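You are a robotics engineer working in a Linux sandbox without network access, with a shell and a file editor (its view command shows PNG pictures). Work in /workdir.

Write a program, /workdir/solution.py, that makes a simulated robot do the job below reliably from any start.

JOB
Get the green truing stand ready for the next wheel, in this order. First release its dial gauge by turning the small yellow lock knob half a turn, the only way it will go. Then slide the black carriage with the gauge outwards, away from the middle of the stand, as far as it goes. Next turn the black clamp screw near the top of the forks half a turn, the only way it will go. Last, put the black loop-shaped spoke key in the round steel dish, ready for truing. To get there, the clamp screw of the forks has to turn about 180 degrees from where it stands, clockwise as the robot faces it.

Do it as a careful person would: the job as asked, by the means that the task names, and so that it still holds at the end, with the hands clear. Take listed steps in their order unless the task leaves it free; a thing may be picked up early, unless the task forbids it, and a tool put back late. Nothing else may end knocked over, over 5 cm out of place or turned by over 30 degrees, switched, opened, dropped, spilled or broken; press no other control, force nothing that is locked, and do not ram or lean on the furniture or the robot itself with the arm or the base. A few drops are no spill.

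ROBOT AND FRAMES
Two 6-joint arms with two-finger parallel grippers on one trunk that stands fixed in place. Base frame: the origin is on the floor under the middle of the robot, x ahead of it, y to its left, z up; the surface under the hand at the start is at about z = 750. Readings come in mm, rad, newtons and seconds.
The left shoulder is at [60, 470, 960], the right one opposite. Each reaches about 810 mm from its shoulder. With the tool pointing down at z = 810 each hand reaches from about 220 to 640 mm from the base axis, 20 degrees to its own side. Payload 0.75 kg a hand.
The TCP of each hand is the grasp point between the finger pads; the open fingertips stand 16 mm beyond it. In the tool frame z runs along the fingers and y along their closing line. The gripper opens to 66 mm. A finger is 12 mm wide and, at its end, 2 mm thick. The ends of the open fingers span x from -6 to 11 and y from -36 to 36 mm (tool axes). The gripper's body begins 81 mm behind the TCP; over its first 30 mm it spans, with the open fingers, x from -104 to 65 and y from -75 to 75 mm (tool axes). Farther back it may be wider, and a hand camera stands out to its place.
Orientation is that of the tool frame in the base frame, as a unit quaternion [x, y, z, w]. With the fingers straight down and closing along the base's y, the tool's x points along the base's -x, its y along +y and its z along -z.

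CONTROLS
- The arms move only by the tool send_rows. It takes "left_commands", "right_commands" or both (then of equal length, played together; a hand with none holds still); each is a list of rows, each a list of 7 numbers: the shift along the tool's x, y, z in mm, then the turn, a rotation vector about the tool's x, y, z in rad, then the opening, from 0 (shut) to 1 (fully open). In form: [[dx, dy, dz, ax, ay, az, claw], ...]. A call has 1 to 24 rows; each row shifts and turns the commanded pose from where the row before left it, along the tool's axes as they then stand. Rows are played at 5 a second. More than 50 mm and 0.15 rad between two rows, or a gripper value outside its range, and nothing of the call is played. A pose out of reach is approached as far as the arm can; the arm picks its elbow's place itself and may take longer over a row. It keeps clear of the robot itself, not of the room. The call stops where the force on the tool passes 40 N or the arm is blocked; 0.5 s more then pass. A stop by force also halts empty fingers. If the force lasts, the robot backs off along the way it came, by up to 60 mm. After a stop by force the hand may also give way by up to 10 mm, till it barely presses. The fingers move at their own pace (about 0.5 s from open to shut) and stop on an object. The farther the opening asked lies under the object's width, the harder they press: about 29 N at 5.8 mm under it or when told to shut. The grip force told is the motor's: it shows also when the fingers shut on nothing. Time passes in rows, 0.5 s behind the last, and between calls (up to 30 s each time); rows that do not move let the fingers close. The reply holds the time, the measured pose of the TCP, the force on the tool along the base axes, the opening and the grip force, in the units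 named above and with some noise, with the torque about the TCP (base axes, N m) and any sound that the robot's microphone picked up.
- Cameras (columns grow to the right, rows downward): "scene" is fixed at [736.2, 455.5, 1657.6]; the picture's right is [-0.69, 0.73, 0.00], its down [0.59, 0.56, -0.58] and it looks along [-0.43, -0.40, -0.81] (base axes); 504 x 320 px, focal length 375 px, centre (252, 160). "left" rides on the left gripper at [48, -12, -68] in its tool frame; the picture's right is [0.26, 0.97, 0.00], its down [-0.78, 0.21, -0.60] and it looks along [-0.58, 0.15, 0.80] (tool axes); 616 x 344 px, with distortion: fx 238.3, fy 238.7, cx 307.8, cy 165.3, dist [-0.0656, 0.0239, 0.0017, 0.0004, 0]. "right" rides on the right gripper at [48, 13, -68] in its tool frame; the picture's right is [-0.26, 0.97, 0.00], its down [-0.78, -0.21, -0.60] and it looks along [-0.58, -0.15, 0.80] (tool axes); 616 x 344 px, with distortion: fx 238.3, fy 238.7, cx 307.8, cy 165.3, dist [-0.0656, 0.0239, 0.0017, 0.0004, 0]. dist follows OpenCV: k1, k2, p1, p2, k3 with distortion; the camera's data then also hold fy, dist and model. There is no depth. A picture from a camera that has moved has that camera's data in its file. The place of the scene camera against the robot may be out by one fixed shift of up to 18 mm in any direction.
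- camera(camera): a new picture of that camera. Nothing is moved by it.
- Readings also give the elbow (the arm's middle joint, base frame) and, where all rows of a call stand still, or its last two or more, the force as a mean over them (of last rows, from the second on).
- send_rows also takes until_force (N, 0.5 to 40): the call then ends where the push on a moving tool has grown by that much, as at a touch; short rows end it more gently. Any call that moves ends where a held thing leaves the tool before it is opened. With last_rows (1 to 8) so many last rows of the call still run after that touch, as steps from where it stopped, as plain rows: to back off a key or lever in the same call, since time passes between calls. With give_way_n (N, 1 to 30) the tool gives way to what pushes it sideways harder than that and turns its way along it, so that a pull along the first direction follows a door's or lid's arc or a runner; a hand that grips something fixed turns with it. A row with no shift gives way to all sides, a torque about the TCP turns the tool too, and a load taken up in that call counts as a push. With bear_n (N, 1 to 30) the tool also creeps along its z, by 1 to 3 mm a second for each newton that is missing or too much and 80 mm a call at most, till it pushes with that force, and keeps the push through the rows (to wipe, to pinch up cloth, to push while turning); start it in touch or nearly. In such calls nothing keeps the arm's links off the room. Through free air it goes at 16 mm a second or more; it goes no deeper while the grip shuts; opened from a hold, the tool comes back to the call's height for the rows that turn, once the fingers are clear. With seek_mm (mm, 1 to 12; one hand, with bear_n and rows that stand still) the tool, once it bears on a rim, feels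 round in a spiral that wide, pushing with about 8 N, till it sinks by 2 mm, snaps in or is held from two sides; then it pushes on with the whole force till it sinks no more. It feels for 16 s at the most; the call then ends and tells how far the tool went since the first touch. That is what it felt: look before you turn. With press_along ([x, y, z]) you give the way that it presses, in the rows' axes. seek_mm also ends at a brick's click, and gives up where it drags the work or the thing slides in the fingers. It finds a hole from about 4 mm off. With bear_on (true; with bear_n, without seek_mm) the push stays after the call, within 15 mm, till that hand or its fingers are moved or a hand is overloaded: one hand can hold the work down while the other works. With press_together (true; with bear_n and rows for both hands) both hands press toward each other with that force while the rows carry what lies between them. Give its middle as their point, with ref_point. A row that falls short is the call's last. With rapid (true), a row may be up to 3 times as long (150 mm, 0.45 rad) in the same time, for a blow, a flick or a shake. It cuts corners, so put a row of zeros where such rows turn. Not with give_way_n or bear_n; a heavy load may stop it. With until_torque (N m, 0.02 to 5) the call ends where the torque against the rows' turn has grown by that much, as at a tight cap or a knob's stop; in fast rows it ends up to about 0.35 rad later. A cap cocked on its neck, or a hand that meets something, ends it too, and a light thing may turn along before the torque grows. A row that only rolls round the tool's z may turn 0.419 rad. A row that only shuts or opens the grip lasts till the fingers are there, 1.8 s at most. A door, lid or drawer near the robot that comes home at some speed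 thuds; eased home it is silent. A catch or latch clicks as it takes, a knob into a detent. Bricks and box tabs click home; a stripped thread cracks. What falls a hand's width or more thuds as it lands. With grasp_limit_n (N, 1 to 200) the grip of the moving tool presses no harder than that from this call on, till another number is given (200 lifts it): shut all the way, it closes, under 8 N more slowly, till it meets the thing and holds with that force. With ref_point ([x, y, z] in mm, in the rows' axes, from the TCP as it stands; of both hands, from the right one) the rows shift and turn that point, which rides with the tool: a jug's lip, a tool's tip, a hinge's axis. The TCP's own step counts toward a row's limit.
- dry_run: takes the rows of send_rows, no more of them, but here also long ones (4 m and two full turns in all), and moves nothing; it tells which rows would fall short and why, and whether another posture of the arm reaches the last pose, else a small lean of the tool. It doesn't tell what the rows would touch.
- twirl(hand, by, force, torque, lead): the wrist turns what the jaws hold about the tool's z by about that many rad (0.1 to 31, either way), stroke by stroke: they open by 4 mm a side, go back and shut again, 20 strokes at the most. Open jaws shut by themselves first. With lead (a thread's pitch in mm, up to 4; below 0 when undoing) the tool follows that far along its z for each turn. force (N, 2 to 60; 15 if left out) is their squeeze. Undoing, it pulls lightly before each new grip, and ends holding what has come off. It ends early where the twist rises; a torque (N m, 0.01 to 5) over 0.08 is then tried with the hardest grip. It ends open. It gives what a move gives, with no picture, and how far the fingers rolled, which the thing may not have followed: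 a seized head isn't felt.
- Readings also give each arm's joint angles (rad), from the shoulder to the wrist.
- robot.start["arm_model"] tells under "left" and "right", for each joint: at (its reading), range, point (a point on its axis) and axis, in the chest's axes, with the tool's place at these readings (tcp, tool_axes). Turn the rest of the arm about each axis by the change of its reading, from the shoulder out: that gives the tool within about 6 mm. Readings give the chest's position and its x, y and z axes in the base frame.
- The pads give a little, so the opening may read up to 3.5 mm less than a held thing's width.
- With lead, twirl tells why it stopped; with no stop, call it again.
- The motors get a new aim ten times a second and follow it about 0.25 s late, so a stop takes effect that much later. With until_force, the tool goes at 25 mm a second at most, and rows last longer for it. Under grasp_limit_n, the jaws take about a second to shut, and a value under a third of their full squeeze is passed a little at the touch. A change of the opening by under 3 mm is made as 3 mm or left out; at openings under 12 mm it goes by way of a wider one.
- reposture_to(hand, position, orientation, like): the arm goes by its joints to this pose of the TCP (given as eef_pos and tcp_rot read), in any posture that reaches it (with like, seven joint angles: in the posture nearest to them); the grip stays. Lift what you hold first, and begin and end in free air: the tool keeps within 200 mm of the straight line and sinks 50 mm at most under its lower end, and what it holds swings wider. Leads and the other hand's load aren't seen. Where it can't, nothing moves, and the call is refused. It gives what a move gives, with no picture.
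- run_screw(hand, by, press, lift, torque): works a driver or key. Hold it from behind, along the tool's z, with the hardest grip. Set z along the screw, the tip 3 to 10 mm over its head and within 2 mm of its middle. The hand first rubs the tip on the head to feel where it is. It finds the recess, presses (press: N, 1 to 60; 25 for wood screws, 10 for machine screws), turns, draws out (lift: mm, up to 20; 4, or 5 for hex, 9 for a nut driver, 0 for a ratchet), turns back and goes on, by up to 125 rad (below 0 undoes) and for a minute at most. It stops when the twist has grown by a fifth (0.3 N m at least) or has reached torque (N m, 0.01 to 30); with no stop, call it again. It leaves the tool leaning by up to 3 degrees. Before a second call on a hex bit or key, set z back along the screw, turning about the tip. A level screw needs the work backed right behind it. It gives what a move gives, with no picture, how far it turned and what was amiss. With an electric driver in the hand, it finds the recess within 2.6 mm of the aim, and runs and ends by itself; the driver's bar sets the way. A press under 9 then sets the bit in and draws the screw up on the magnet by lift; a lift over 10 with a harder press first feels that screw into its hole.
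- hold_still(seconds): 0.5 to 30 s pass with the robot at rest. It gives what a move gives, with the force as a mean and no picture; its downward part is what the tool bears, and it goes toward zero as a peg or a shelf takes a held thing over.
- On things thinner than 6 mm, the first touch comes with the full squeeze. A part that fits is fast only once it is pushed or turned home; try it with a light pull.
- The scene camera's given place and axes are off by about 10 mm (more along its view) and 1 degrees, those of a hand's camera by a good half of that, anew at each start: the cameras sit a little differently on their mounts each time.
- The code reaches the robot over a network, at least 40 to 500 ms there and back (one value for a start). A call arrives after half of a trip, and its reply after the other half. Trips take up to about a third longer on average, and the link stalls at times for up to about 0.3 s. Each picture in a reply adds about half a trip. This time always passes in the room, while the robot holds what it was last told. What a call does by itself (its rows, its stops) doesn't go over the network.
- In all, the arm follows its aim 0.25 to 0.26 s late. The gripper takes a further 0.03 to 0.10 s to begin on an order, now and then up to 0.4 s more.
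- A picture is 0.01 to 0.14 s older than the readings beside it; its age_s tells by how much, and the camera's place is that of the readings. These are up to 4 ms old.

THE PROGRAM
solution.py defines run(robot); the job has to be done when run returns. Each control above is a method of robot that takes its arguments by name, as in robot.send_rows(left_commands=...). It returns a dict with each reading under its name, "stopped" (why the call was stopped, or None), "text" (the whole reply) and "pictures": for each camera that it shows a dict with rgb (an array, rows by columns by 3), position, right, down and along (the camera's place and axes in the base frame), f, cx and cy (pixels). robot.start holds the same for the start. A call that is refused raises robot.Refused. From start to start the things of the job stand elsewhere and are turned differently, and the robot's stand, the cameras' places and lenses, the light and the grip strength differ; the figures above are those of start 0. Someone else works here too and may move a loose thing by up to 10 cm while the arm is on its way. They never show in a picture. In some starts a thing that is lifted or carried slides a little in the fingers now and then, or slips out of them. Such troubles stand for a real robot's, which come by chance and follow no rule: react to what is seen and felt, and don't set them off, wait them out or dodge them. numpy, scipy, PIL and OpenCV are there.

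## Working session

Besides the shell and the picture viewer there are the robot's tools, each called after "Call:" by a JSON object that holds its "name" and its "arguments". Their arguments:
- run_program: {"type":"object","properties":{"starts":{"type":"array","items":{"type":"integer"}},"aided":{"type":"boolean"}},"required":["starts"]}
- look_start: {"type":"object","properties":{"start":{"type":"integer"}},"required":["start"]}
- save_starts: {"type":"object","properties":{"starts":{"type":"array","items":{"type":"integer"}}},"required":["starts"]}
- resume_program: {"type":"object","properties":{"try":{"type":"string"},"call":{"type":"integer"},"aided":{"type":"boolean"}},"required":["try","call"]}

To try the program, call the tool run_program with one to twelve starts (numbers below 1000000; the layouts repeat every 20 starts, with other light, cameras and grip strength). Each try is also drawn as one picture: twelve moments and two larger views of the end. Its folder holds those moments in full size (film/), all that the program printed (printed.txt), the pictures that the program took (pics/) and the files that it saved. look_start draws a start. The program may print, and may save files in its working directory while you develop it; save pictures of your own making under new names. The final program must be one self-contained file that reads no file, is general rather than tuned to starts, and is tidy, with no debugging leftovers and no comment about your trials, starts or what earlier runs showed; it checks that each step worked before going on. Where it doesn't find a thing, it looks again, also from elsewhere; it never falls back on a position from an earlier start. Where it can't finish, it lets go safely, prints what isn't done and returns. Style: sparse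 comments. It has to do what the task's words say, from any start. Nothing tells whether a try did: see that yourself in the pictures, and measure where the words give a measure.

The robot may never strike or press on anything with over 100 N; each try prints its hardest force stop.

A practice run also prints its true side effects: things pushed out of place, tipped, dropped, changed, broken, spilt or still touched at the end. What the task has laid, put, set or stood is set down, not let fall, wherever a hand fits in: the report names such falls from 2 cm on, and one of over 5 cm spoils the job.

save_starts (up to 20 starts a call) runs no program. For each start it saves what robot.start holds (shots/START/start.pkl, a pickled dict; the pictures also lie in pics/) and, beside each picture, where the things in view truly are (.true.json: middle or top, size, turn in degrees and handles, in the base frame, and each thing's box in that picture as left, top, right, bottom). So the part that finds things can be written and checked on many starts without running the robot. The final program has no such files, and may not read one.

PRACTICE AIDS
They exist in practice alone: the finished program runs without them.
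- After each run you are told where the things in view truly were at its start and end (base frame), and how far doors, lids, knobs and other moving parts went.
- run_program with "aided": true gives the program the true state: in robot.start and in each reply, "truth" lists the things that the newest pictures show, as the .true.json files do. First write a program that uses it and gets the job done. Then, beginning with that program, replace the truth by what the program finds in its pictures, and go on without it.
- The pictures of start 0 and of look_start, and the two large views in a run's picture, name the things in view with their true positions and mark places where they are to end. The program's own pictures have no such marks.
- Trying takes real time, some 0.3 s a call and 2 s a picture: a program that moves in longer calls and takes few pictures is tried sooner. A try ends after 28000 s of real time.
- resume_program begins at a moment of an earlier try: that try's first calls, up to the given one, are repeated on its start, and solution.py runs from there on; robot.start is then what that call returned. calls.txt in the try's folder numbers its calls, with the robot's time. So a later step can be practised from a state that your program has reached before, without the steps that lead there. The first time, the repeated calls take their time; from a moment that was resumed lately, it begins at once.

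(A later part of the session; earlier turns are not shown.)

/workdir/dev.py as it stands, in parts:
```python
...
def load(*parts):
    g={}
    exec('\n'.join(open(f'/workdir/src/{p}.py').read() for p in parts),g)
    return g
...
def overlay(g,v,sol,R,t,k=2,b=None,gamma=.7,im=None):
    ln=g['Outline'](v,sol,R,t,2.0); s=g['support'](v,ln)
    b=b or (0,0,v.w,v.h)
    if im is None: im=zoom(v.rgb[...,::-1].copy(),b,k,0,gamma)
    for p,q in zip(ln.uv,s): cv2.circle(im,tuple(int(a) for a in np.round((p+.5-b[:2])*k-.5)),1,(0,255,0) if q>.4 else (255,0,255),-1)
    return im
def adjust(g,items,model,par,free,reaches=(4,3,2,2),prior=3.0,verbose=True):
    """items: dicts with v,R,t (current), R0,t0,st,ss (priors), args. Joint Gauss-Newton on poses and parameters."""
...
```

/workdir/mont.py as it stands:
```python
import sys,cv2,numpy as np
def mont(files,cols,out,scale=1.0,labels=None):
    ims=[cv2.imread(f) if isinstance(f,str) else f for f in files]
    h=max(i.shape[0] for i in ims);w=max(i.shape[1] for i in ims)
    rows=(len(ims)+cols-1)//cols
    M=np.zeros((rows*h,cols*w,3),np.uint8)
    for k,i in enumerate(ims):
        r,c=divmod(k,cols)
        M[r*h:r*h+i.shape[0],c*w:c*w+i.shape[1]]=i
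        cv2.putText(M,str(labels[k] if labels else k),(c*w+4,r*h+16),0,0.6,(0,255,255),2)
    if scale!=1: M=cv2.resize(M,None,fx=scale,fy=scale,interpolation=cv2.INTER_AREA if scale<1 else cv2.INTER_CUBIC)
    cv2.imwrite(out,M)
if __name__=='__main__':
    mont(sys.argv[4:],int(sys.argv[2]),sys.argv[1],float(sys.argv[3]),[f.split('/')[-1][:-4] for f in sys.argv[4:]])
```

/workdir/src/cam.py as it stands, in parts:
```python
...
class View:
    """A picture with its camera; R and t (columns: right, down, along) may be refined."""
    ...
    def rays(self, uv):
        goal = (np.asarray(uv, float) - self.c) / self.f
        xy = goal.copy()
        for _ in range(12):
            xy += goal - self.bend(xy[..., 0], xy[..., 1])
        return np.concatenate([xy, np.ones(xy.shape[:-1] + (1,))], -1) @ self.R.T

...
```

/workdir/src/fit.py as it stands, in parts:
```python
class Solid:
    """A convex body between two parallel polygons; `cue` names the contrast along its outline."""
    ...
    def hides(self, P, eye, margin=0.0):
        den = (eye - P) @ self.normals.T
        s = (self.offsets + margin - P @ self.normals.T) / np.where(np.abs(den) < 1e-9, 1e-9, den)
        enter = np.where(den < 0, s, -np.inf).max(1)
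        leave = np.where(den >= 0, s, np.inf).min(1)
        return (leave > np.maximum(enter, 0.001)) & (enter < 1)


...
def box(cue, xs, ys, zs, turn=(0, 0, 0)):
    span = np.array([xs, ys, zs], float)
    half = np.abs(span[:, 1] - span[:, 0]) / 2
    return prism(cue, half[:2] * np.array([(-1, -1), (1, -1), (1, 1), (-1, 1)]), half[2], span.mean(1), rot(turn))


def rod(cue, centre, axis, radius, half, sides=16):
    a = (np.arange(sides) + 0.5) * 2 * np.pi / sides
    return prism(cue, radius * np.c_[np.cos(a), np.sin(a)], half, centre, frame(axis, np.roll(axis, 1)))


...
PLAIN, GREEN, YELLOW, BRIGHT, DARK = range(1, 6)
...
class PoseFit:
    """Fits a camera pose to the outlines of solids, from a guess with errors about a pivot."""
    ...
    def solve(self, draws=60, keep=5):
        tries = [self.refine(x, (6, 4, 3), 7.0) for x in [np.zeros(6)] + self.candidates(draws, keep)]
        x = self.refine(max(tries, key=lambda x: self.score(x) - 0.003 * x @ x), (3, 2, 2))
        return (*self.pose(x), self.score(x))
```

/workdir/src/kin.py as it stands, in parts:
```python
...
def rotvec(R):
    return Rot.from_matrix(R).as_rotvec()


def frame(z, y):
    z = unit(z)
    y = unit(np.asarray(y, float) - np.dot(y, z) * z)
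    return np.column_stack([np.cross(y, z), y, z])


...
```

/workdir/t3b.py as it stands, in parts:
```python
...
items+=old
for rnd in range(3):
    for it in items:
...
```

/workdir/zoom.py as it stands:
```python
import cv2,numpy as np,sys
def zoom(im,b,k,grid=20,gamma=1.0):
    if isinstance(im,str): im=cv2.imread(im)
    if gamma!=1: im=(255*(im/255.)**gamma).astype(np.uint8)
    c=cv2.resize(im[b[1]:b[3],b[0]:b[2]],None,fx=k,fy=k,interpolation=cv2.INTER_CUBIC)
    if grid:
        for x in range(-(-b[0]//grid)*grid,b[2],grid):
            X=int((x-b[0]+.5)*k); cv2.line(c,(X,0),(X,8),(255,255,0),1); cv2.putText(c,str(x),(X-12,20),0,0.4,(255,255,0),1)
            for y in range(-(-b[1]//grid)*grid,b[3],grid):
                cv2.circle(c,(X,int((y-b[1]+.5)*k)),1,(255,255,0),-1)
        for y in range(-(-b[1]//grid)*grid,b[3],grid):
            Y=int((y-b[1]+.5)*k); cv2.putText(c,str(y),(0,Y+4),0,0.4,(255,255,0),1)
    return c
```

View /workdir/v/a.png

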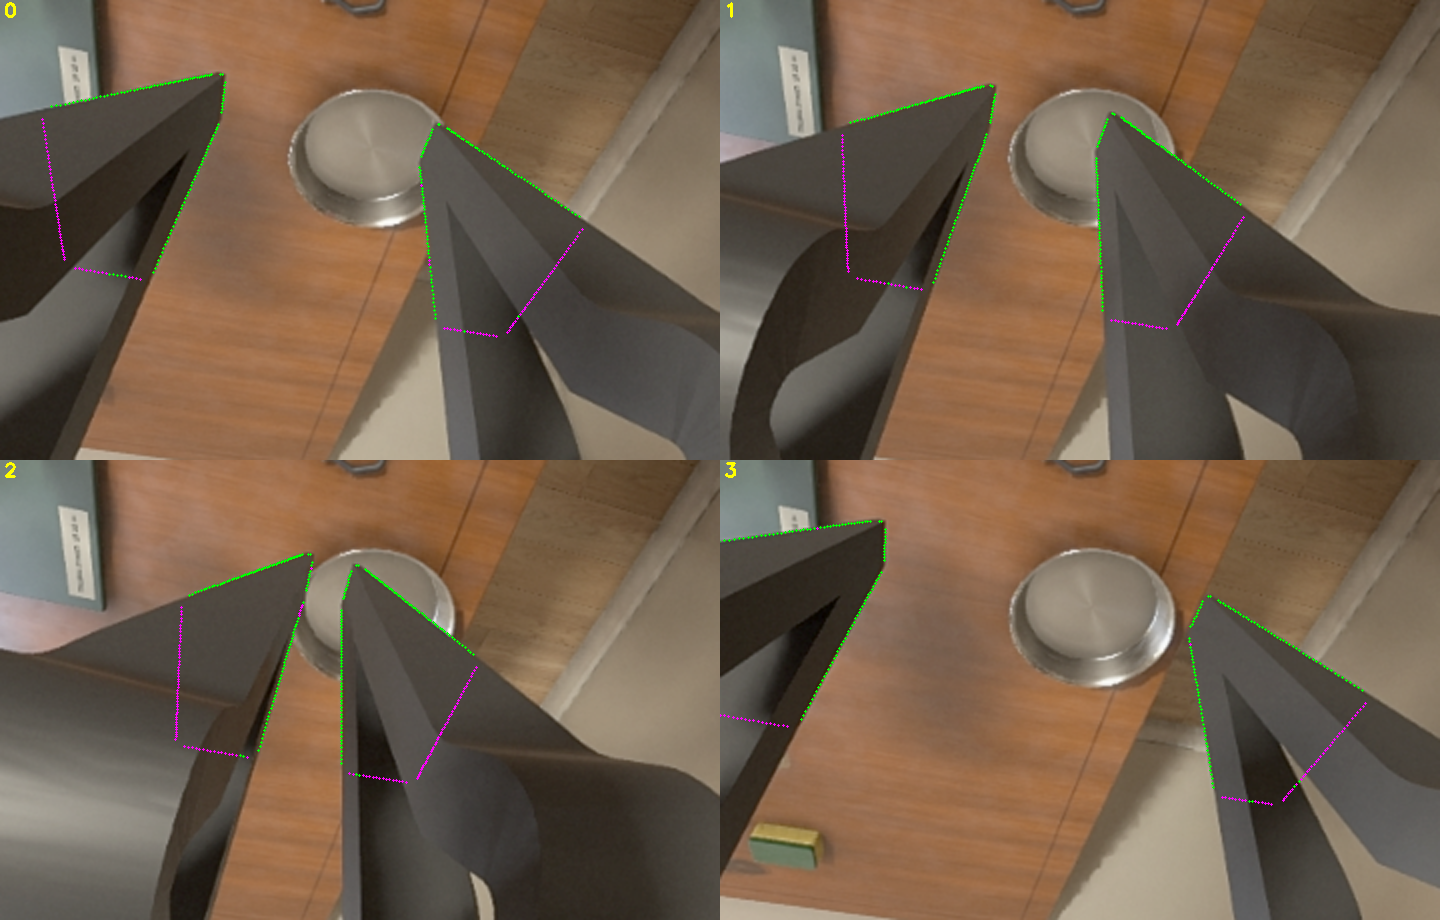

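```bash
cd /workdir
cat > src/hand.py <<'E'
TIP_Z = 15.0


def fingers(width, back=34.0):
    """The wedge-shaped ends of both fingers, in the tool frame."""
    def section(side, d):
        x0, x1 = -2.0 - 0.36 * d, 7.8 + 0.2 * d
        y0, y1 = width / 2 + 0.1 * d, width / 2 + 1.85 + 0.436 * d
        return [(x, side * y, TIP_Z - d) for x, y in ((x0, y0), (x1, y0), (x1, y1), (x0, y1))]
    return [Solid(DARK, section(side, back), section(side, 0)) for side in (-1, 1)]


def finger_mask(view, width, R, t):
    """The pixels that the fingers cover, for a camera at (R, t) in the tool frame."""
    uv = np.stack(np.meshgrid(np.arange(0, view.w, 4), np.arange(0, view.h, 4)), -1) + 1.5
    far = t + 300 * view.rays(uv.reshape(-1, 2)) @ view.R @ R.T
    hit = np.any([f.hides(far, t, 0.8) for f in fingers(width, 90)], 0).reshape(uv.shape[:2])
    return np.kron(hit, np.ones((4, 4), bool))[:view.h, :view.w]
E
cat > cal.py <<'E'
from dev import *
import time
g=load('kin','cam','fit','hand'); globals().update(g)
X,Y,Z=np.eye(3)
PAR=dict(pz0=3,pz1=12,px=140,py=155,
 lx0=35,lx1=125,ly0=123,ly1=147,
 rx0=-134,rx1=-34,ry=86,rw=12,rz=20,
 bx=16,by=18.5,bz0=20,bz1=41,
 kx=12,ky0=116,ky1=132,kt=3,sr=3.5,pr=5,
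 gr=28,gy0=75,gy1=97,
 ux0=-85,ux1=-66,uw=20,uz=205,vx0=66,vx1=85,vz=205,
 fx0=-112,fx1=-60,fw=30,fz=17,
 wx0=-115,wx1=-97,wr=18,wt=3,
 ox0=-66,ox1=-60,ow=22,oz0=150,oz1=228,qx0=57,qx1=63,qz0=150,
 ny=12,nz=168,nr=3,nx=-92,
 )
if os.path.exists('par.json'): PAR.update(json.load(open('par.json')))
def model(p,knob=0,slide=0,screw=0):
    class A:pass
    a=A();a.__dict__.update(p)
    cx=-69-slide
    return [box(GREEN,(-a.px,a.px),(-a.py,a.py),(a.pz0,a.pz1)),
     box(BRIGHT,(a.lx0,a.lx1),(a.ly0,a.ly1),(a.pz1,a.pz1+.2)),
     box(PLAIN,(a.rx0,a.rx1),(a.ry-a.rw,a.ry+a.rw),(a.pz1,a.rz)),
     box(PLAIN,(cx-a.bx,cx+a.bx),(86-a.by,86+a.by),(a.bz0,a.bz1)),
     box(YELLOW,(cx-a.kx,cx+a.kx),(a.ky0,a.ky1),(31-a.kt,31+a.kt),Y*knob),
     rod(PLAIN,[cx,110,31],Y,a.sr,6),
     rod(PLAIN,[cx,86,65],Z,a.pr,25),
     rod(PLAIN,[cx,(a.gy0+a.gy1)/2,113],Y,a.gr,(a.gy1-a.gy0)/2,32),
     box(PLAIN,(a.ux0,a.ux1),(-35-a.uw,-35+a.uw),(a.fz,a.uz)),
     box(PLAIN,(a.vx0,a.vx1),(-35-a.uw,-35+a.uw),(a.fz,a.vz)),
     box(PLAIN,(a.fx0,a.fx1),(-35-a.fw,-35+a.fw),(a.pz1,a.fz)),
     box(PLAIN,(a.wx0,a.wx1),(-35-a.wt,-35+a.wt),(190-a.wr,190+a.wr),X*screw),
     box(PLAIN,(a.ox0,a.ox1),(-35-a.ow,-35+a.ow),(a.oz0,a.oz1)),
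     box(PLAIN,(a.qx0,a.qx1),(-35-a.ow,-35+a.ow),(a.qz0,a.oz1)),
     rod(PLAIN,[(a.nx+a.ux0)/2,-35-a.ny,a.nz],X,a.nr,(a.ux0-a.nx)/2,12),
     rod(PLAIN,[(a.nx+a.ux0)/2,-35+a.ny,a.nz],X,a.nr,(a.ux0-a.nx)/2,12),
    ]
def mount(pc,pose,w):
    v=View(pc); pt,Rt=pose; R0,t0=Rt.T@v.R,Rt.T@(v.t-pt)
    R,t,q=PoseFit(v,fingers(w),R0,t0,t0,.5,4).solve(40,3)
    return R,t
def item(pc,pose,w,mnt,O,name):
    v=View(pc); pt,Rt=pose; v.covered=finger_mask(v,w,*mnt)
    return dict(v=v,R0=Rt@mnt[0],t0=Rt@mnt[1]+pt-O,piv=pt-O,st=3,ss=10,name=name,mnt=mnt,pose=pose,O=O)
def allitems():
    items=[]
    for s in (1,6,12,19):
        O,st,LOG=pickle.load(open(f'runs/003_start{s}/log.pkl','rb'))
        M={}
        for k,e in enumerate(LOG):
            if e['tag']=='open':
                if e['w']<60: continue
                M[e['h']]=mount(e['pic'],e['pose'],e['w'])
            items.append(item(e['pic'],e['pose'],e['w'],M[e['h']],O,f"{s}_{k}_{e['tag']}_{e['h'][0]}"))
    return items
def toolerr(it):
    Rt=it['R']@it['mnt'][0].T; pt=it['t']-Rt@it['mnt'][1]
    return pt-it['piv'],np.degrees(rotvec(Rt@it['pose'][1].T))
E
cat > t4.py <<'E'
from cal import *
items=allitems()
T=time.time()
for it in items:
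    it['R'],it['t'],it['q']=PoseFit(it['v'],model(PAR),it['R0'],it['t0'],it['piv'],3,7).solve()
print(time.time()-T,np.array([it['q'] for it in items]).reshape(4,-1))
sel=items[15:30]
mont([overlay(g,sel[k]['v'],model(PAR),sel[k]['R'],sel[k]['t'],2,(90,0,530,290)) for k in (2,4,5,9,12,14)],2,'v/a.png')
E
python3 t4.py
```

```text
22.88228487968445 [[0.49 0.7  0.62 0.57 0.59 0.54 0.61 0.62 0.66 0.45 0.52 0.54 0.63 0.56 0.53]
 [0.59 0.68 0.62 0.56 0.56 0.56 0.56 0.59 0.68 0.58 0.54 0.61 0.67 0.59 0.55]
 [0.73 0.71 0.65 0.6  0.58 0.57 0.56 0.55 0.68 0.61 0.53 0.59 0.67 0.56 0.57]
 [0.74 0.7  0.65 0.57 0.56 0.57 0.59 0.6  0.67 0.57 0.53 0.59 0.64 0.58 0.56]]
```

View /workdir/v/a.png

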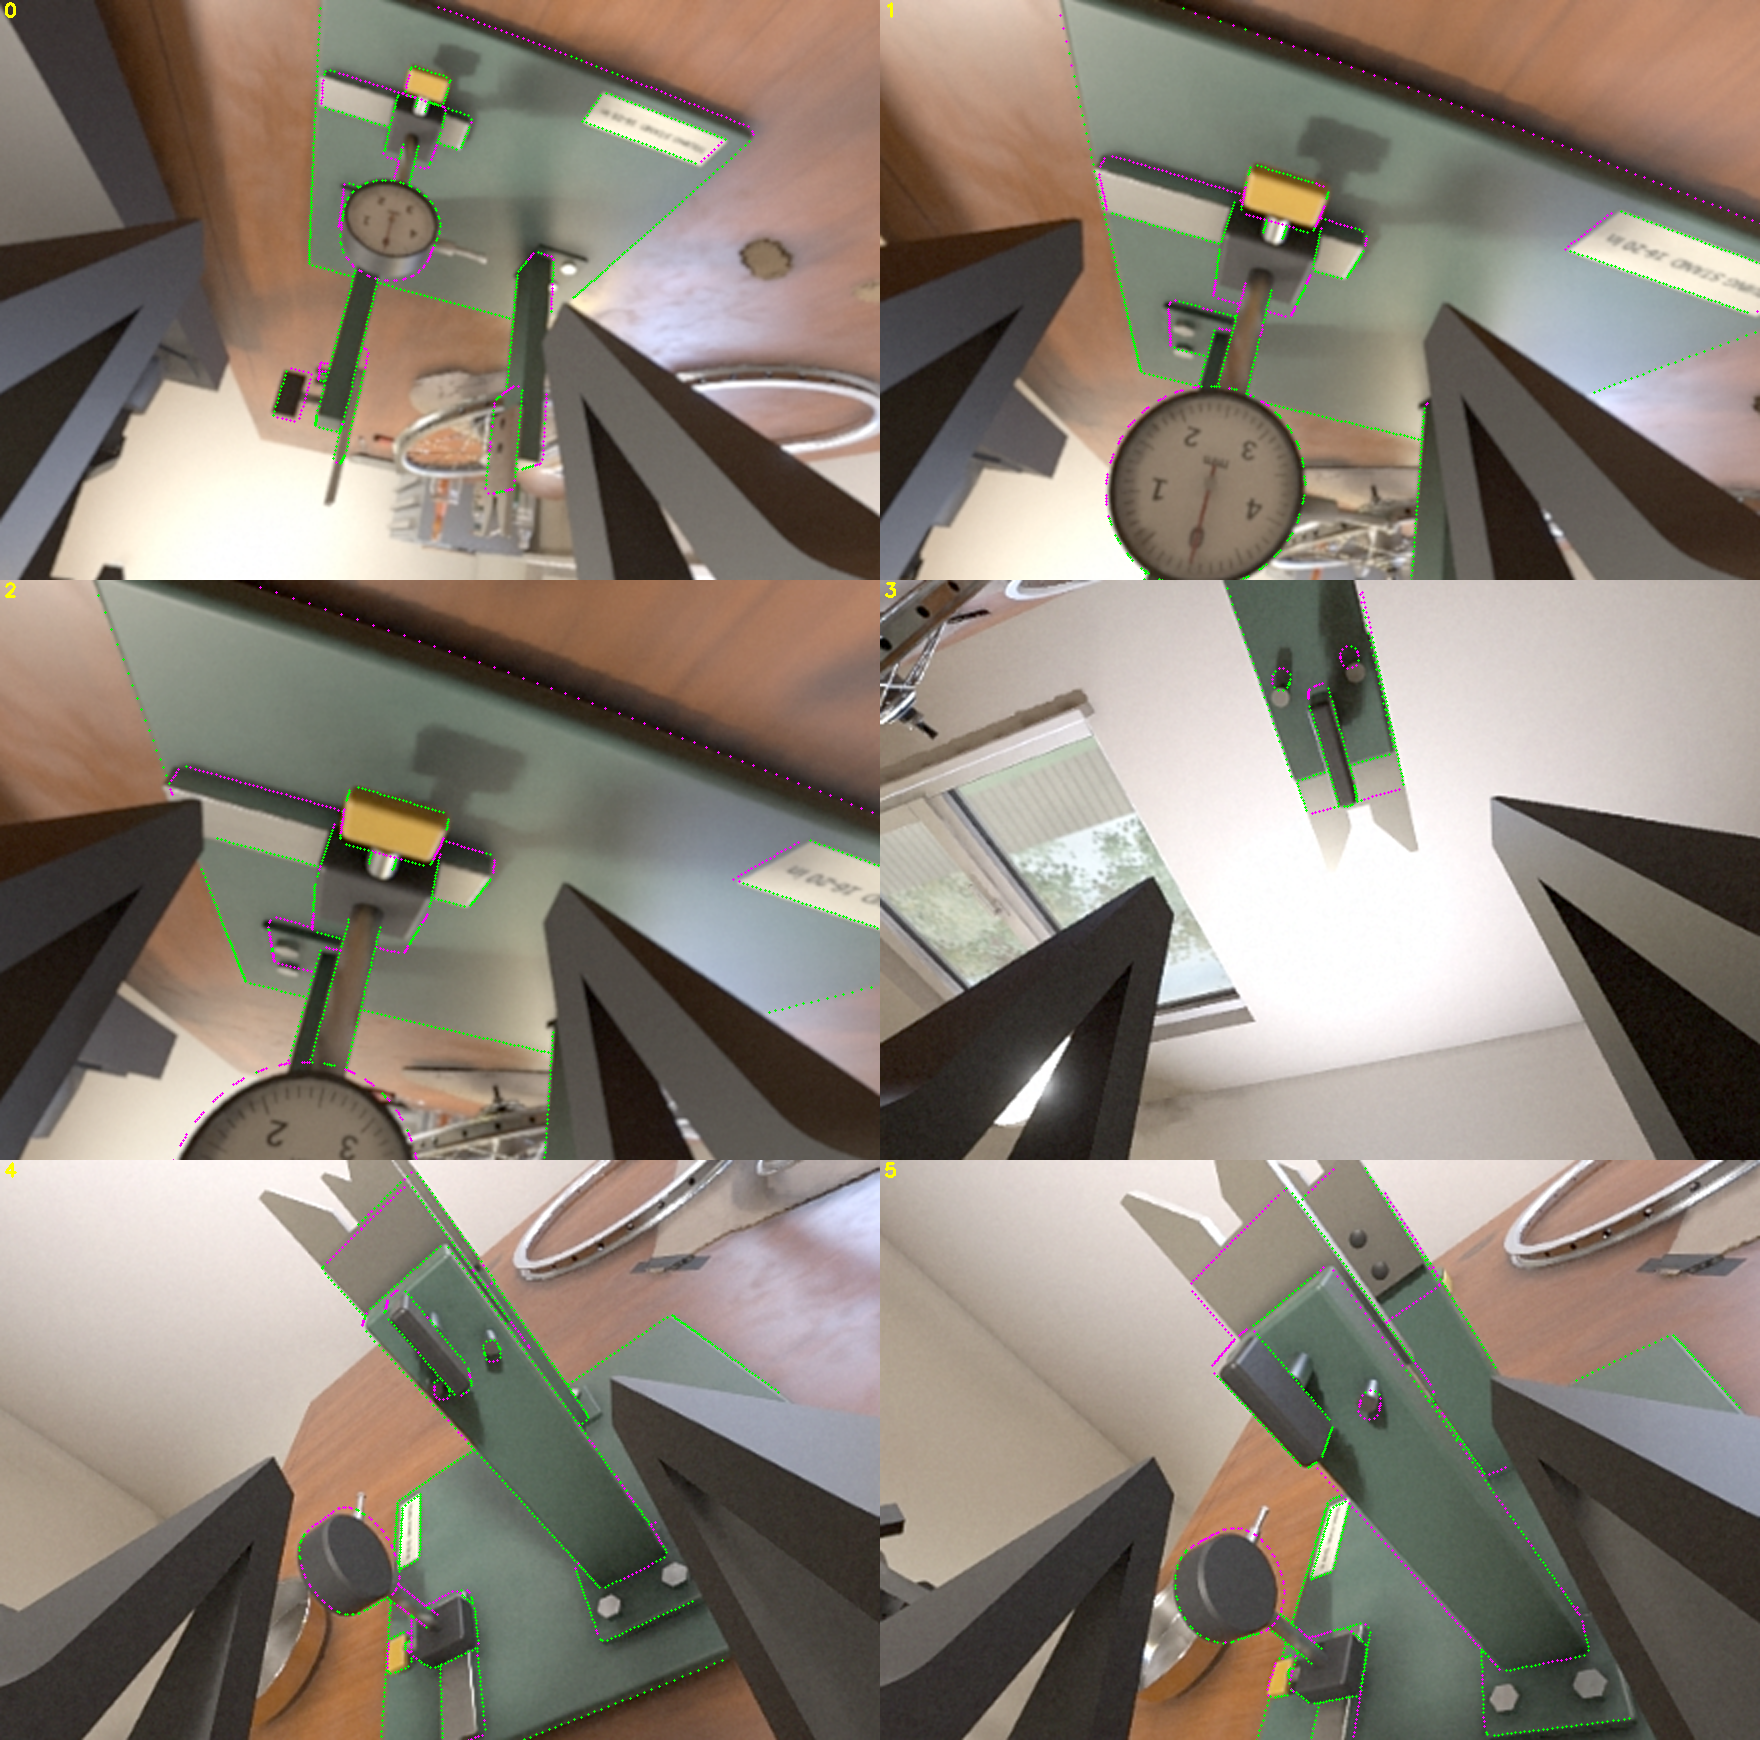

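```bash
cd /workdir; python3 - <<'E'
s=open('cal.py').read()
s=s.replace(" ny=12,nz=168,nr=3,nx=-92,"," ny=12,nz=172,nr=2.8,nx=-94,hz=259,hy=19,hn=5,hm=240,qz1=228,ax=-100,ay=17,ar=6,az=21,gz=113,ky=86,")
s=s.replace("oz0=150,oz1=228","oz0=150,oz1=232").replace("qz0=150","qz0=170")
s=s.replace("(a.qz0,a.oz1)),","""(a.qz0,a.oz1)),
     *[Solid(PLAIN,*[[(x,-35+s*y,z) for y,z in((a.hn,a.oz1),(a.ow,a.oz1),(a.ow,a.hz),(a.hy,a.hz),(a.hn,a.hm))] for x in xs]) for s in(-1,1) for xs in((a.ox0,a.ox1),(a.qx0,a.qx1))],
     *[rod(PLAIN,[a.ax,-35+s*a.ay,(a.fz+a.az)/2],Z,a.ar,(a.az-a.fz)/2,12) for s in(-1,1)],""")
s=s.replace("(a.gy0+a.gy1)/2,113]","(a.gy0+a.gy1)/2,a.gz]")
open('cal.py','w').write(s)
E
cat > t5.py <<'E'
from cal import *
items=allitems()
free=[k for k in PAR if k not in('px','py','qz1','ky')]
for rnd in range(2):
    for it in items:
        it['R'],it['t'],it['q']=PoseFit(it['v'],model(PAR),it['R0'],it['t0'],it['piv'],3,7).solve()
    print(np.mean([it['q'] for it in items]))
    adjust(g,items,model,PAR,free,(6,4,3,2),verbose=rnd==1)
json.dump(PAR,open('par.json','w'))
for it in items[:30]: print(it['name'],*toolerr(it),round(it['q'],2))
print([np.r_[it['mnt'][1]] for it in items[:2]])
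sel=items[15:30]
mont([overlay(g,sel[k]['v'],model(PAR),sel[k]['R'],sel[k]['t'],2,(90,0,530,290)) for k in (5,9,13,14)],2,'v/a.png')
E
time python3 t5.py
```

```text
0.612855328095817
0.7489927111589565
pz0=9.28(0.26) pz1=11.81(0.14) lx0=36.64(0.24) lx1=127.98(0.42) ly0=122.85(0.19) ly1=147.31(0.19) rx0=-135.29(0.18) rx1=-35.01(0.22) ry=88.42(0.22) rw=12.61(0.21) rz=20.79(0.26) bx=16.72(0.09) by=17.97(0.25) bz0=21.70(0.32) bz1=35.06(0.19) kx=12.79(0.12) ky0=118.44(0.39) ky1=133.10(0.34) kt=3.06(0.24) sr=3.42(0.12) pr=5.06(0.06) gr=27.07(0.07) gy0=79.40(0.23) gy1=99.39(0.24) ux0=-84.09(0.12) ux1=-65.26(0.15) uw=19.41(0.06) uz=204.67(0.14) vx0=65.87(0.22) vx1=83.86(0.26) vz=204.99(0.54) fx0=-111.49(0.24) fx1=-64.99(0.68) fw=27.62(0.18) fz=18.66(0.24) wx0=-115.94(0.20) wx1=-99.66(0.23) wr=16.19(0.11) wt=3.15(0.07) ox0=-65.09(0.24) ox1=-58.90(0.19) ow=21.68(0.07) oz0=150.06(0.77) oz1=229.71(0.16) qx0=58.42(0.31) qx1=65.47(0.31) qz0=165.19(0.28) ny=12.92(0.10) nz=171.96(0.14) nr=2.97(0.07) nx=-93.50(0.19) hz=258.59(0.32) hy=18.20(0.38) hn=5.26(0.19) hm=238.66(0.52) ax=-98.35(0.25) ay=18.05(0.22) ar=5.93(0.19) az=20.03(0.36) gz=113.34(0.13)
1_3_open_l [-2.77 -0.89  2.25] [-0.65 -1.19 -0.6 ] 0.7
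1_7_open_r [-1.36  1.87 -1.43] [-0.79 -1.64 -0.19] 0.75
1_8_knob_l [1.03 2.66 4.09] [-1.96 -1.62  0.59] 0.8
1_9_knob_l [1.31 2.55 3.25] [-1.8  -1.57  0.82] 0.75
1_10_knob_l [1.36 2.25 2.91] [-1.67 -1.47  0.75] 0.79
1_11_knob_l [1.55 2.19 2.37] [-1.62 -1.52  0.91] 0.78
1_12_knob_l [0.95 2.19 2.23] [-1.57 -1.52  1.11] 0.75
1_13_knob_l [ 1.57 -0.14  4.43] [-1.55  0.08 -0.3 ] 0.78
1_14_screw_r [-1.79  4.62  1.71] [-0.24 -1.69  0.34] 0.76
1_15_screw_r [-4.22  4.87  0.71] [ 0.15 -0.8   2.2 ] 0.64
1_16_screw_r [-3.83  7.03  0.7 ] [-0.08 -1.11  1.39] 0.72
1_17_screw_r [-4.99  6.8   1.24] [ 0.11 -0.92  1.46] 0.68
1_18_screw_r [-1.9   6.8   0.77] [ 0.02 -0.7   1.78] 0.68
1_19_screw_r [-1.95  7.24  0.94] [-0.08 -0.7   1.58] 0.71
1_20_screw_r [-5.86  7.29 -0.93] [-0.42 -0.06  1.67] 0.71
6_3_open_l [ 0.87  5.75 -1.86] [1.13 0.9  3.05] 0.72
6_7_open_r [-2.38  0.55  1.03] [ 1.39  0.27 -2.11] 0.78
6_8_knob_l [ 0.72  3.45 -3.29] [1.29 2.64 1.41] 0.79
6_9_knob_l [ 0.18  3.07 -3.27] [1.24 2.72 1.32] 0.77
6_10_knob_l [-0.01  3.39 -3.29] [0.99 2.75 1.23] 0.77
6_11_knob_l [ 0.02  3.35 -3.52] [0.98 2.82 1.15] 0.76
6_12_knob_l [-1.07  3.13 -3.71] [0.96 2.68 1.36] 0.71
6_13_knob_l [ 1.3   2.05 -3.88] [1.09 2.41 1.64] 0.75
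6_14_screw_r [-2.67 -0.56 -1.94] [ 2.45  0.92 -1.39] 0.79
6_15_screw_r [ 0.97 -3.91 -3.56] [2.38 0.65 0.15] 0.72
6_16_screw_r [ 0.41 -3.21 -2.34] [ 2.17  1.42 -0.47] 0.73
6_17_screw_r [-0.3  -3.4  -2.05] [ 2.39  1.48 -0.69] 0.73
6_18_screw_r [ 0.03 -3.53 -1.92] [ 2.32  1.44 -0.8 ] 0.71
6_19_screw_r [ 0.73 -3.46 -2.01] [ 2.33  1.33 -0.72] 0.71
6_20_screw_r [ 1.48 -3.2  -1.68] [ 2.08  1.85 -1.01] 0.71
[array([ 49.06,  -7.25, -69.74]), array([ 49.3 ,  13.41, -65.18])]
real	2m10.633s
user	2m11.457s
sys	0m0.548s
```

View /workdir/v/a.png

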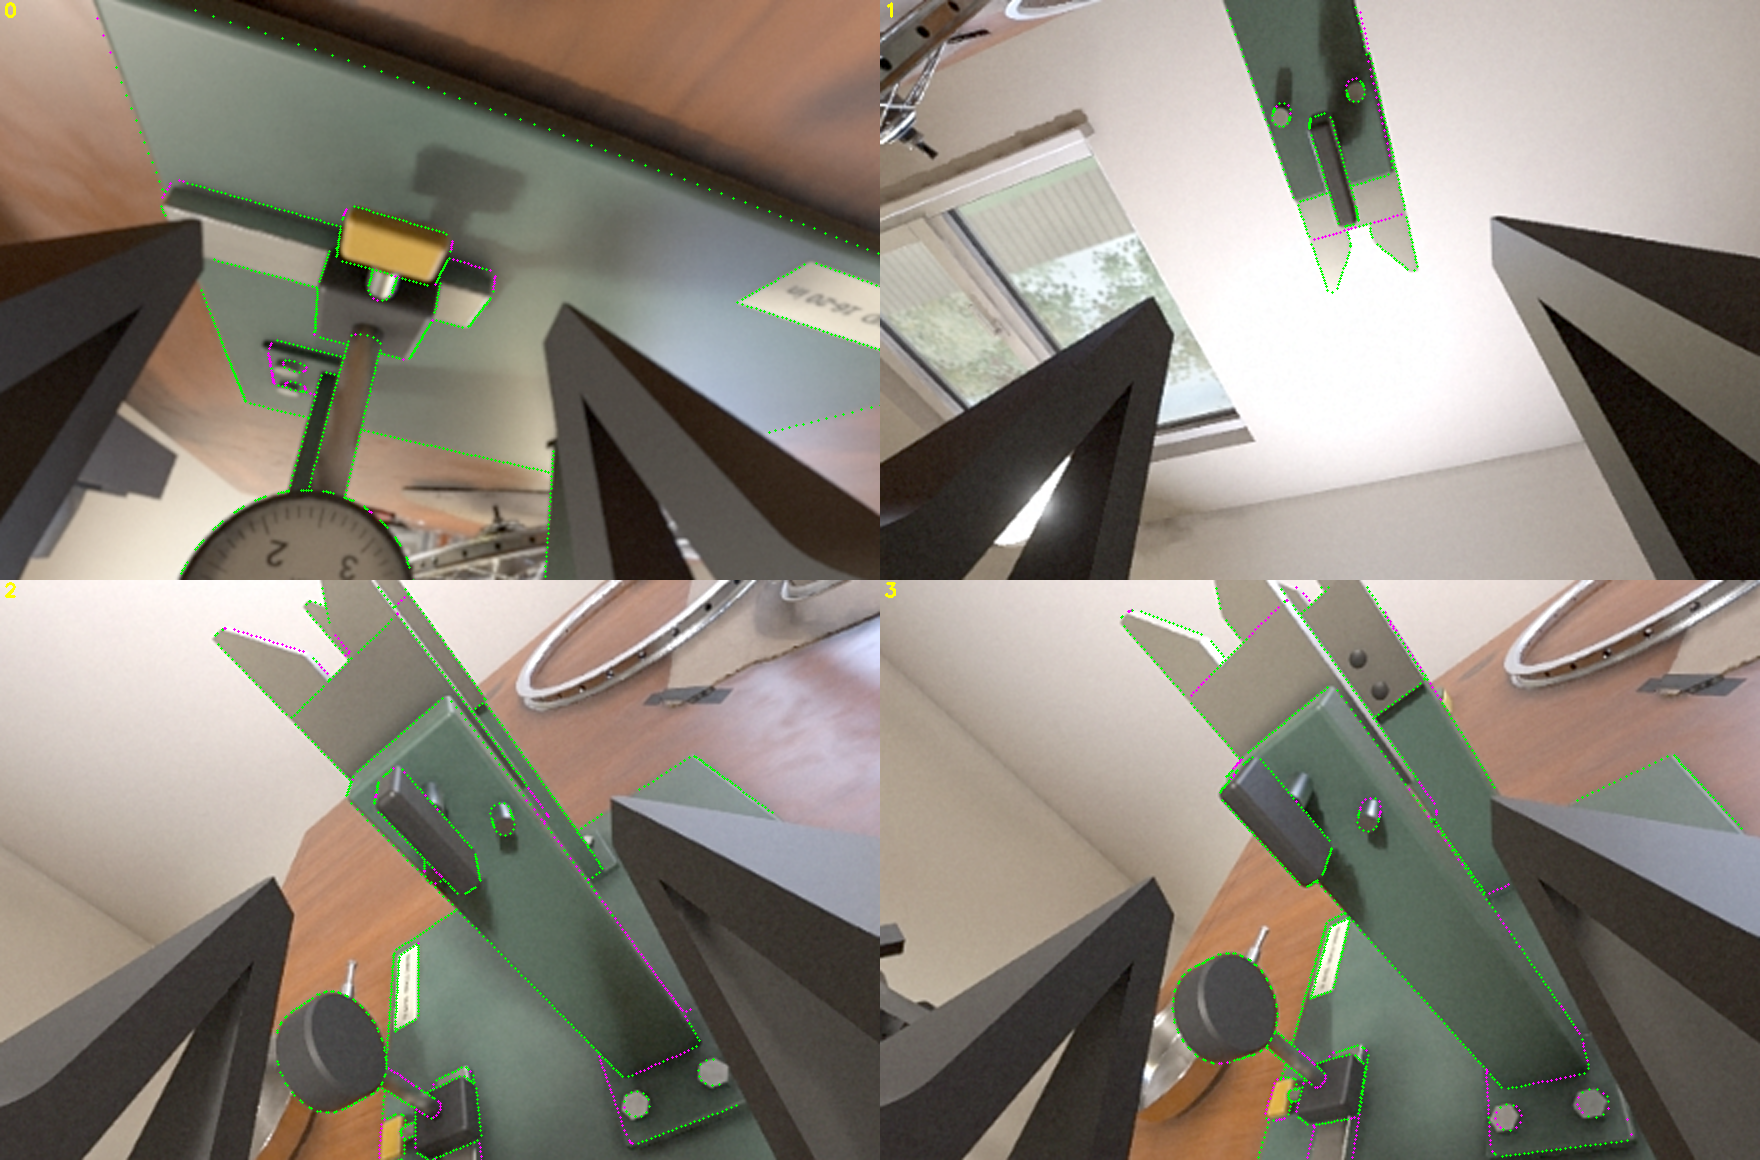

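```bash
cd /workdir; python3 - <<'E'
import json
p=json.load(open('par.json'))
p.update(ry=86,gy0=76,gy1=96,px=139,py=153.5,pz0=11,pz1=12,ky0=116,ky1=131,bz1=37,bz0=20,gz=113,ly0=121,ly1=145,ax=-100)
json.dump(p,open('par.json','w'))
s=open('t5.py').read()
s=s.replace("('px','py','qz1','ky')","('ry','gy0','gy1','gz','qz1','ky','pz0')").replace("items[:30]","items[30:60]").replace("range(2)","range(3)").replace("rnd==1","rnd==2")
s=s[:s.index("sel=items")]+"sel=items[30:45]\nmont([overlay(g,sel[k]['v'],model(PAR),sel[k]['R'],sel[k]['t'],4,b) for k,b in ((5,(180,80,400,230)),(7,(200,0,420,150)))],2,'v/a.png')"
open('t5.py','w').write(s)
E
python3 t5.py
```

```text
0.7092514564003183
0.7370720971796533
0.7361425605024088
pz1=12.48(0.17) px=139.18(0.14) py=153.41(0.16) lx0=36.13(0.25) lx1=127.21(0.43) ly0=120.76(0.17) ly1=145.06(0.16) rx0=-135.08(0.22) rx1=-34.51(0.20) rw=13.50(0.17) rz=20.11(0.18) bx=16.56(0.10) by=18.41(0.29) bz0=22.65(0.31) bz1=35.89(0.20) kx=12.54(0.12) ky0=116.22(0.42) ky1=130.52(0.35) kt=3.12(0.26) sr=3.91(0.14) pr=4.93(0.07) gr=27.18(0.06) ux0=-84.04(0.12) ux1=-65.34(0.15) uw=19.10(0.06) uz=204.01(0.13) vx0=64.38(0.22) vx1=82.30(0.26) vz=204.44(0.54) fx0=-109.80(0.27) fx1=-64.66(0.68) fw=27.03(0.17) fz=19.24(0.25) wx0=-115.61(0.20) wx1=-99.44(0.23) wr=15.84(0.11) wt=3.07(0.07) ox0=-65.42(0.26) ox1=-59.17(0.19) ow=21.28(0.07) oz0=149.82(0.75) oz1=228.70(0.15) qx0=56.77(0.32) qx1=63.99(0.31) qz0=165.05(0.29) ny=12.70(0.09) nz=171.92(0.14) nr=2.90(0.07) nx=-93.39(0.19) hz=257.26(0.34) hy=18.00(0.39) hn=5.21(0.20) hm=237.57(0.52) ax=-96.77(0.27) ay=17.90(0.25) ar=6.00(0.21) az=20.31(0.36)
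12_3_open_l [ 5.23 -0.85 -4.11] [ 1.57 -1.36 -0.38] 0.66
12_7_open_r [-2.98 -0.23 -2.98] [2.69 1.71 0.52] 0.77
12_8_knob_l [-0.36 -3.97 -5.02] [ 2.15 -1.15 -0.77] 0.82
12_9_knob_l [-0.51 -2.18 -6.48] [ 2.01 -1.26 -0.88] 0.81
12_10_knob_l [-0.8  -1.4  -6.94] [ 1.85 -1.23 -0.99] 0.8
12_11_knob_l [-0.7  -1.38 -7.64] [ 1.71 -1.21 -1.14] 0.79
12_12_knob_l [-1.19 -0.6  -7.31] [ 1.72 -1.28 -1.2 ] 0.75
12_13_knob_l [ 0.17 -2.95 -3.62] [ 1.93 -1.12 -1.24] 0.72
12_14_screw_r [ 0.28 -3.07 -9.23] [ 0.74  2.38 -0.19] 0.8
12_15_screw_r [  4.62 -15.04  -5.39] [-0.92  1.73 -2.7 ] 0.78
12_16_screw_r [  3.14 -14.63  -5.82] [-0.89  1.95 -3.13] 0.69
12_17_screw_r [  3.87 -13.84  -5.47] [-0.86  2.16 -3.69] 0.67
12_18_screw_r [  6.21 -13.79  -6.09] [-1.05  1.86 -3.79] 0.73
12_19_screw_r [  5.26 -14.62  -6.3 ] [-0.75  1.79 -3.68] 0.73
12_20_screw_r [  8.18 -12.44  -2.47] [-1.16  0.12 -4.29] 0.73
19_3_open_l [  0.62 -10.08  -0.89] [-2.89 -1.33  2.05] 0.69
19_7_open_r [ 3.56 -4.73 -5.84] [-0.07  0.83  4.74] 0.77
19_8_knob_l [ 0.07 -5.38  3.45] [-1.44 -1.45  3.3 ] 0.8
19_9_knob_l [-0.17 -4.55  2.4 ] [-1.38 -1.43  3.35] 0.77
19_10_knob_l [-0.29 -4.27  2.11] [-1.45 -1.52  3.53] 0.79
19_11_knob_l [-0.24 -5.01  1.55] [-1.47 -1.66  3.51] 0.78
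19_12_knob_l [-0.45 -4.13  1.12] [-1.27 -1.54  3.52] 0.77
19_13_knob_l [-0.13 -5.57  4.85] [-1.43 -1.63  2.92] 0.77
19_14_screw_r [10.7  -5.67 -5.38] [-3.71  0.41  2.36] 0.77
19_15_screw_r [10.23 -8.09  2.85] [-4.77 -0.83 -0.76] 0.76
19_16_screw_r [ 8.5  -7.51  2.59] [-4.82 -0.21 -1.37] 0.68
19_17_screw_r [ 9.28 -6.87  2.49] [-4.92  0.1  -1.93] 0.68
19_18_screw_r [11.89 -6.93  1.41] [-5.05 -0.15 -2.23] 0.72
19_19_screw_r [10.79 -6.67  1.39] [-4.7  -0.25 -2.17] 0.74
19_20_screw_r [ 9.45 -2.58  3.62] [-3.3  -3.46 -1.84] 0.67
[array([ 49.06,  -7.25, -69.74]), array([ 49.3 ,  13.41, -65.18])]
```

View /workdir/v/a.png

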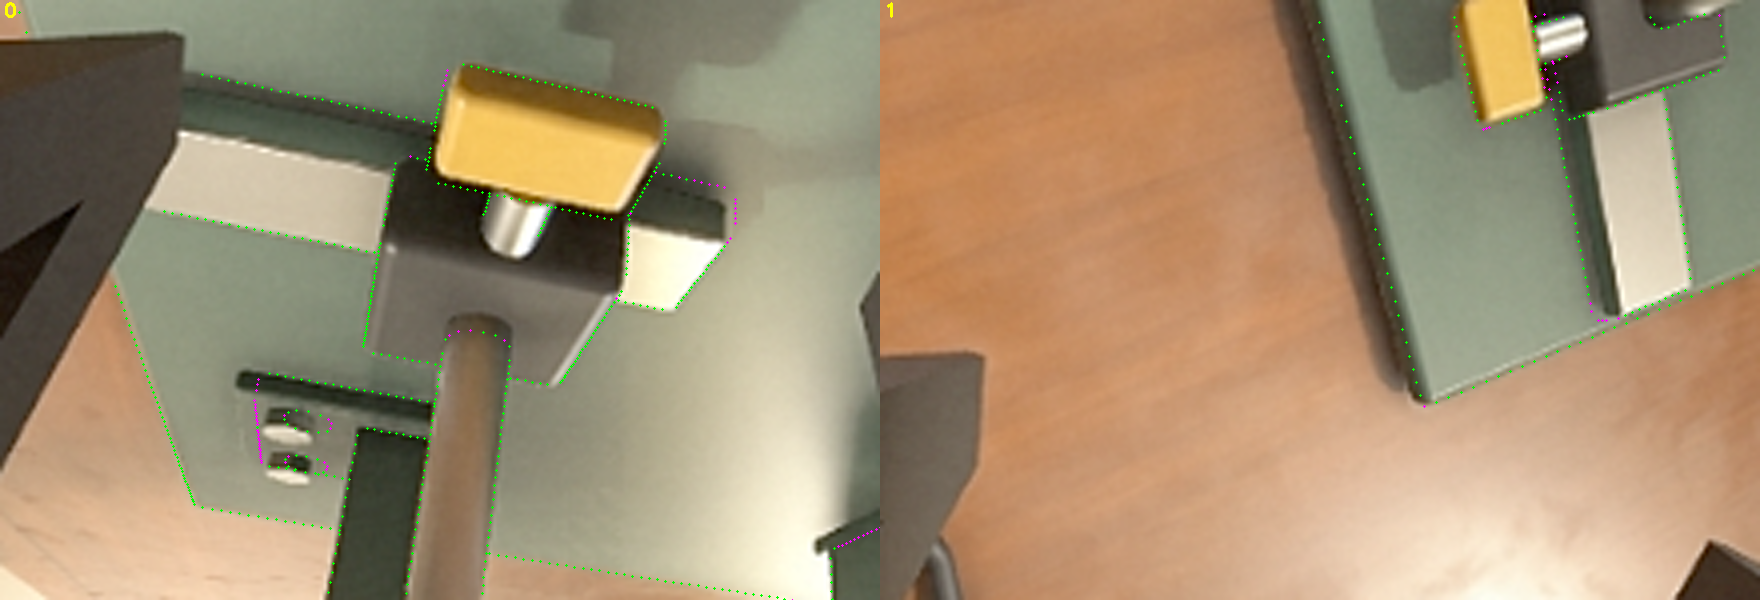

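```bash
cd /workdir
python3 - <<'E'
import json
p=json.load(open('par.json'))
p.update(fx0=-115,ax=-103,bz1=38,rw=12.5,az=22,fz=18)
json.dump(p,open('par.json','w'))
s=open('t5.py').read()
s=s.replace("range(3)","range(1)").replace("rnd==2","True").replace("(6,4,3,2)","(3,3,2,2)").replace("for it in items[30:60]: print","for it in items[:0]: print")
open('t5.py','w').write(s)
E
python3 t5.py
```

```text
0.7161801722541199
pz1=12.47(0.17) px=139.21(0.14) py=153.40(0.16) lx0=36.14(0.25) lx1=127.23(0.43) ly0=120.76(0.17) ly1=145.06(0.16) rx0=-135.10(0.21) rx1=-34.50(0.20) rw=13.51(0.17) rz=20.11(0.18) bx=16.54(0.09) by=18.27(0.29) bz0=22.55(0.30) bz1=35.98(0.20) kx=12.55(0.12) ky0=116.20(0.42) ky1=130.54(0.35) kt=3.10(0.26) sr=3.90(0.14) pr=4.93(0.07) gr=27.18(0.06) ux0=-84.05(0.12) ux1=-65.45(0.17) uw=19.10(0.06) uz=204.05(0.13) vx0=64.40(0.22) vx1=82.32(0.26) vz=204.44(0.54) fx0=-115.81(0.23) fx1=-64.69(0.70) fw=26.92(0.17) fz=19.15(0.22) wx0=-115.64(0.20) wx1=-99.46(0.23) wr=15.84(0.11) wt=3.07(0.07) ox0=-65.43(0.26) ox1=-59.15(0.19) ow=21.28(0.07) oz0=149.80(0.77) oz1=228.69(0.15) qx0=56.80(0.32) qx1=64.01(0.31) qz0=165.00(0.29) ny=12.66(0.09) nz=171.96(0.14) nr=2.90(0.07) nx=-93.40(0.19) hz=257.20(0.34) hy=17.91(0.39) hn=5.20(0.19) hm=237.56(0.52) ax=-100.87(0.21) ay=17.87(0.24) ar=5.52(0.18) az=20.47(0.34)
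[array([ 49.06,  -7.25, -69.74]), array([ 49.3 ,  13.41, -65.18])]
```

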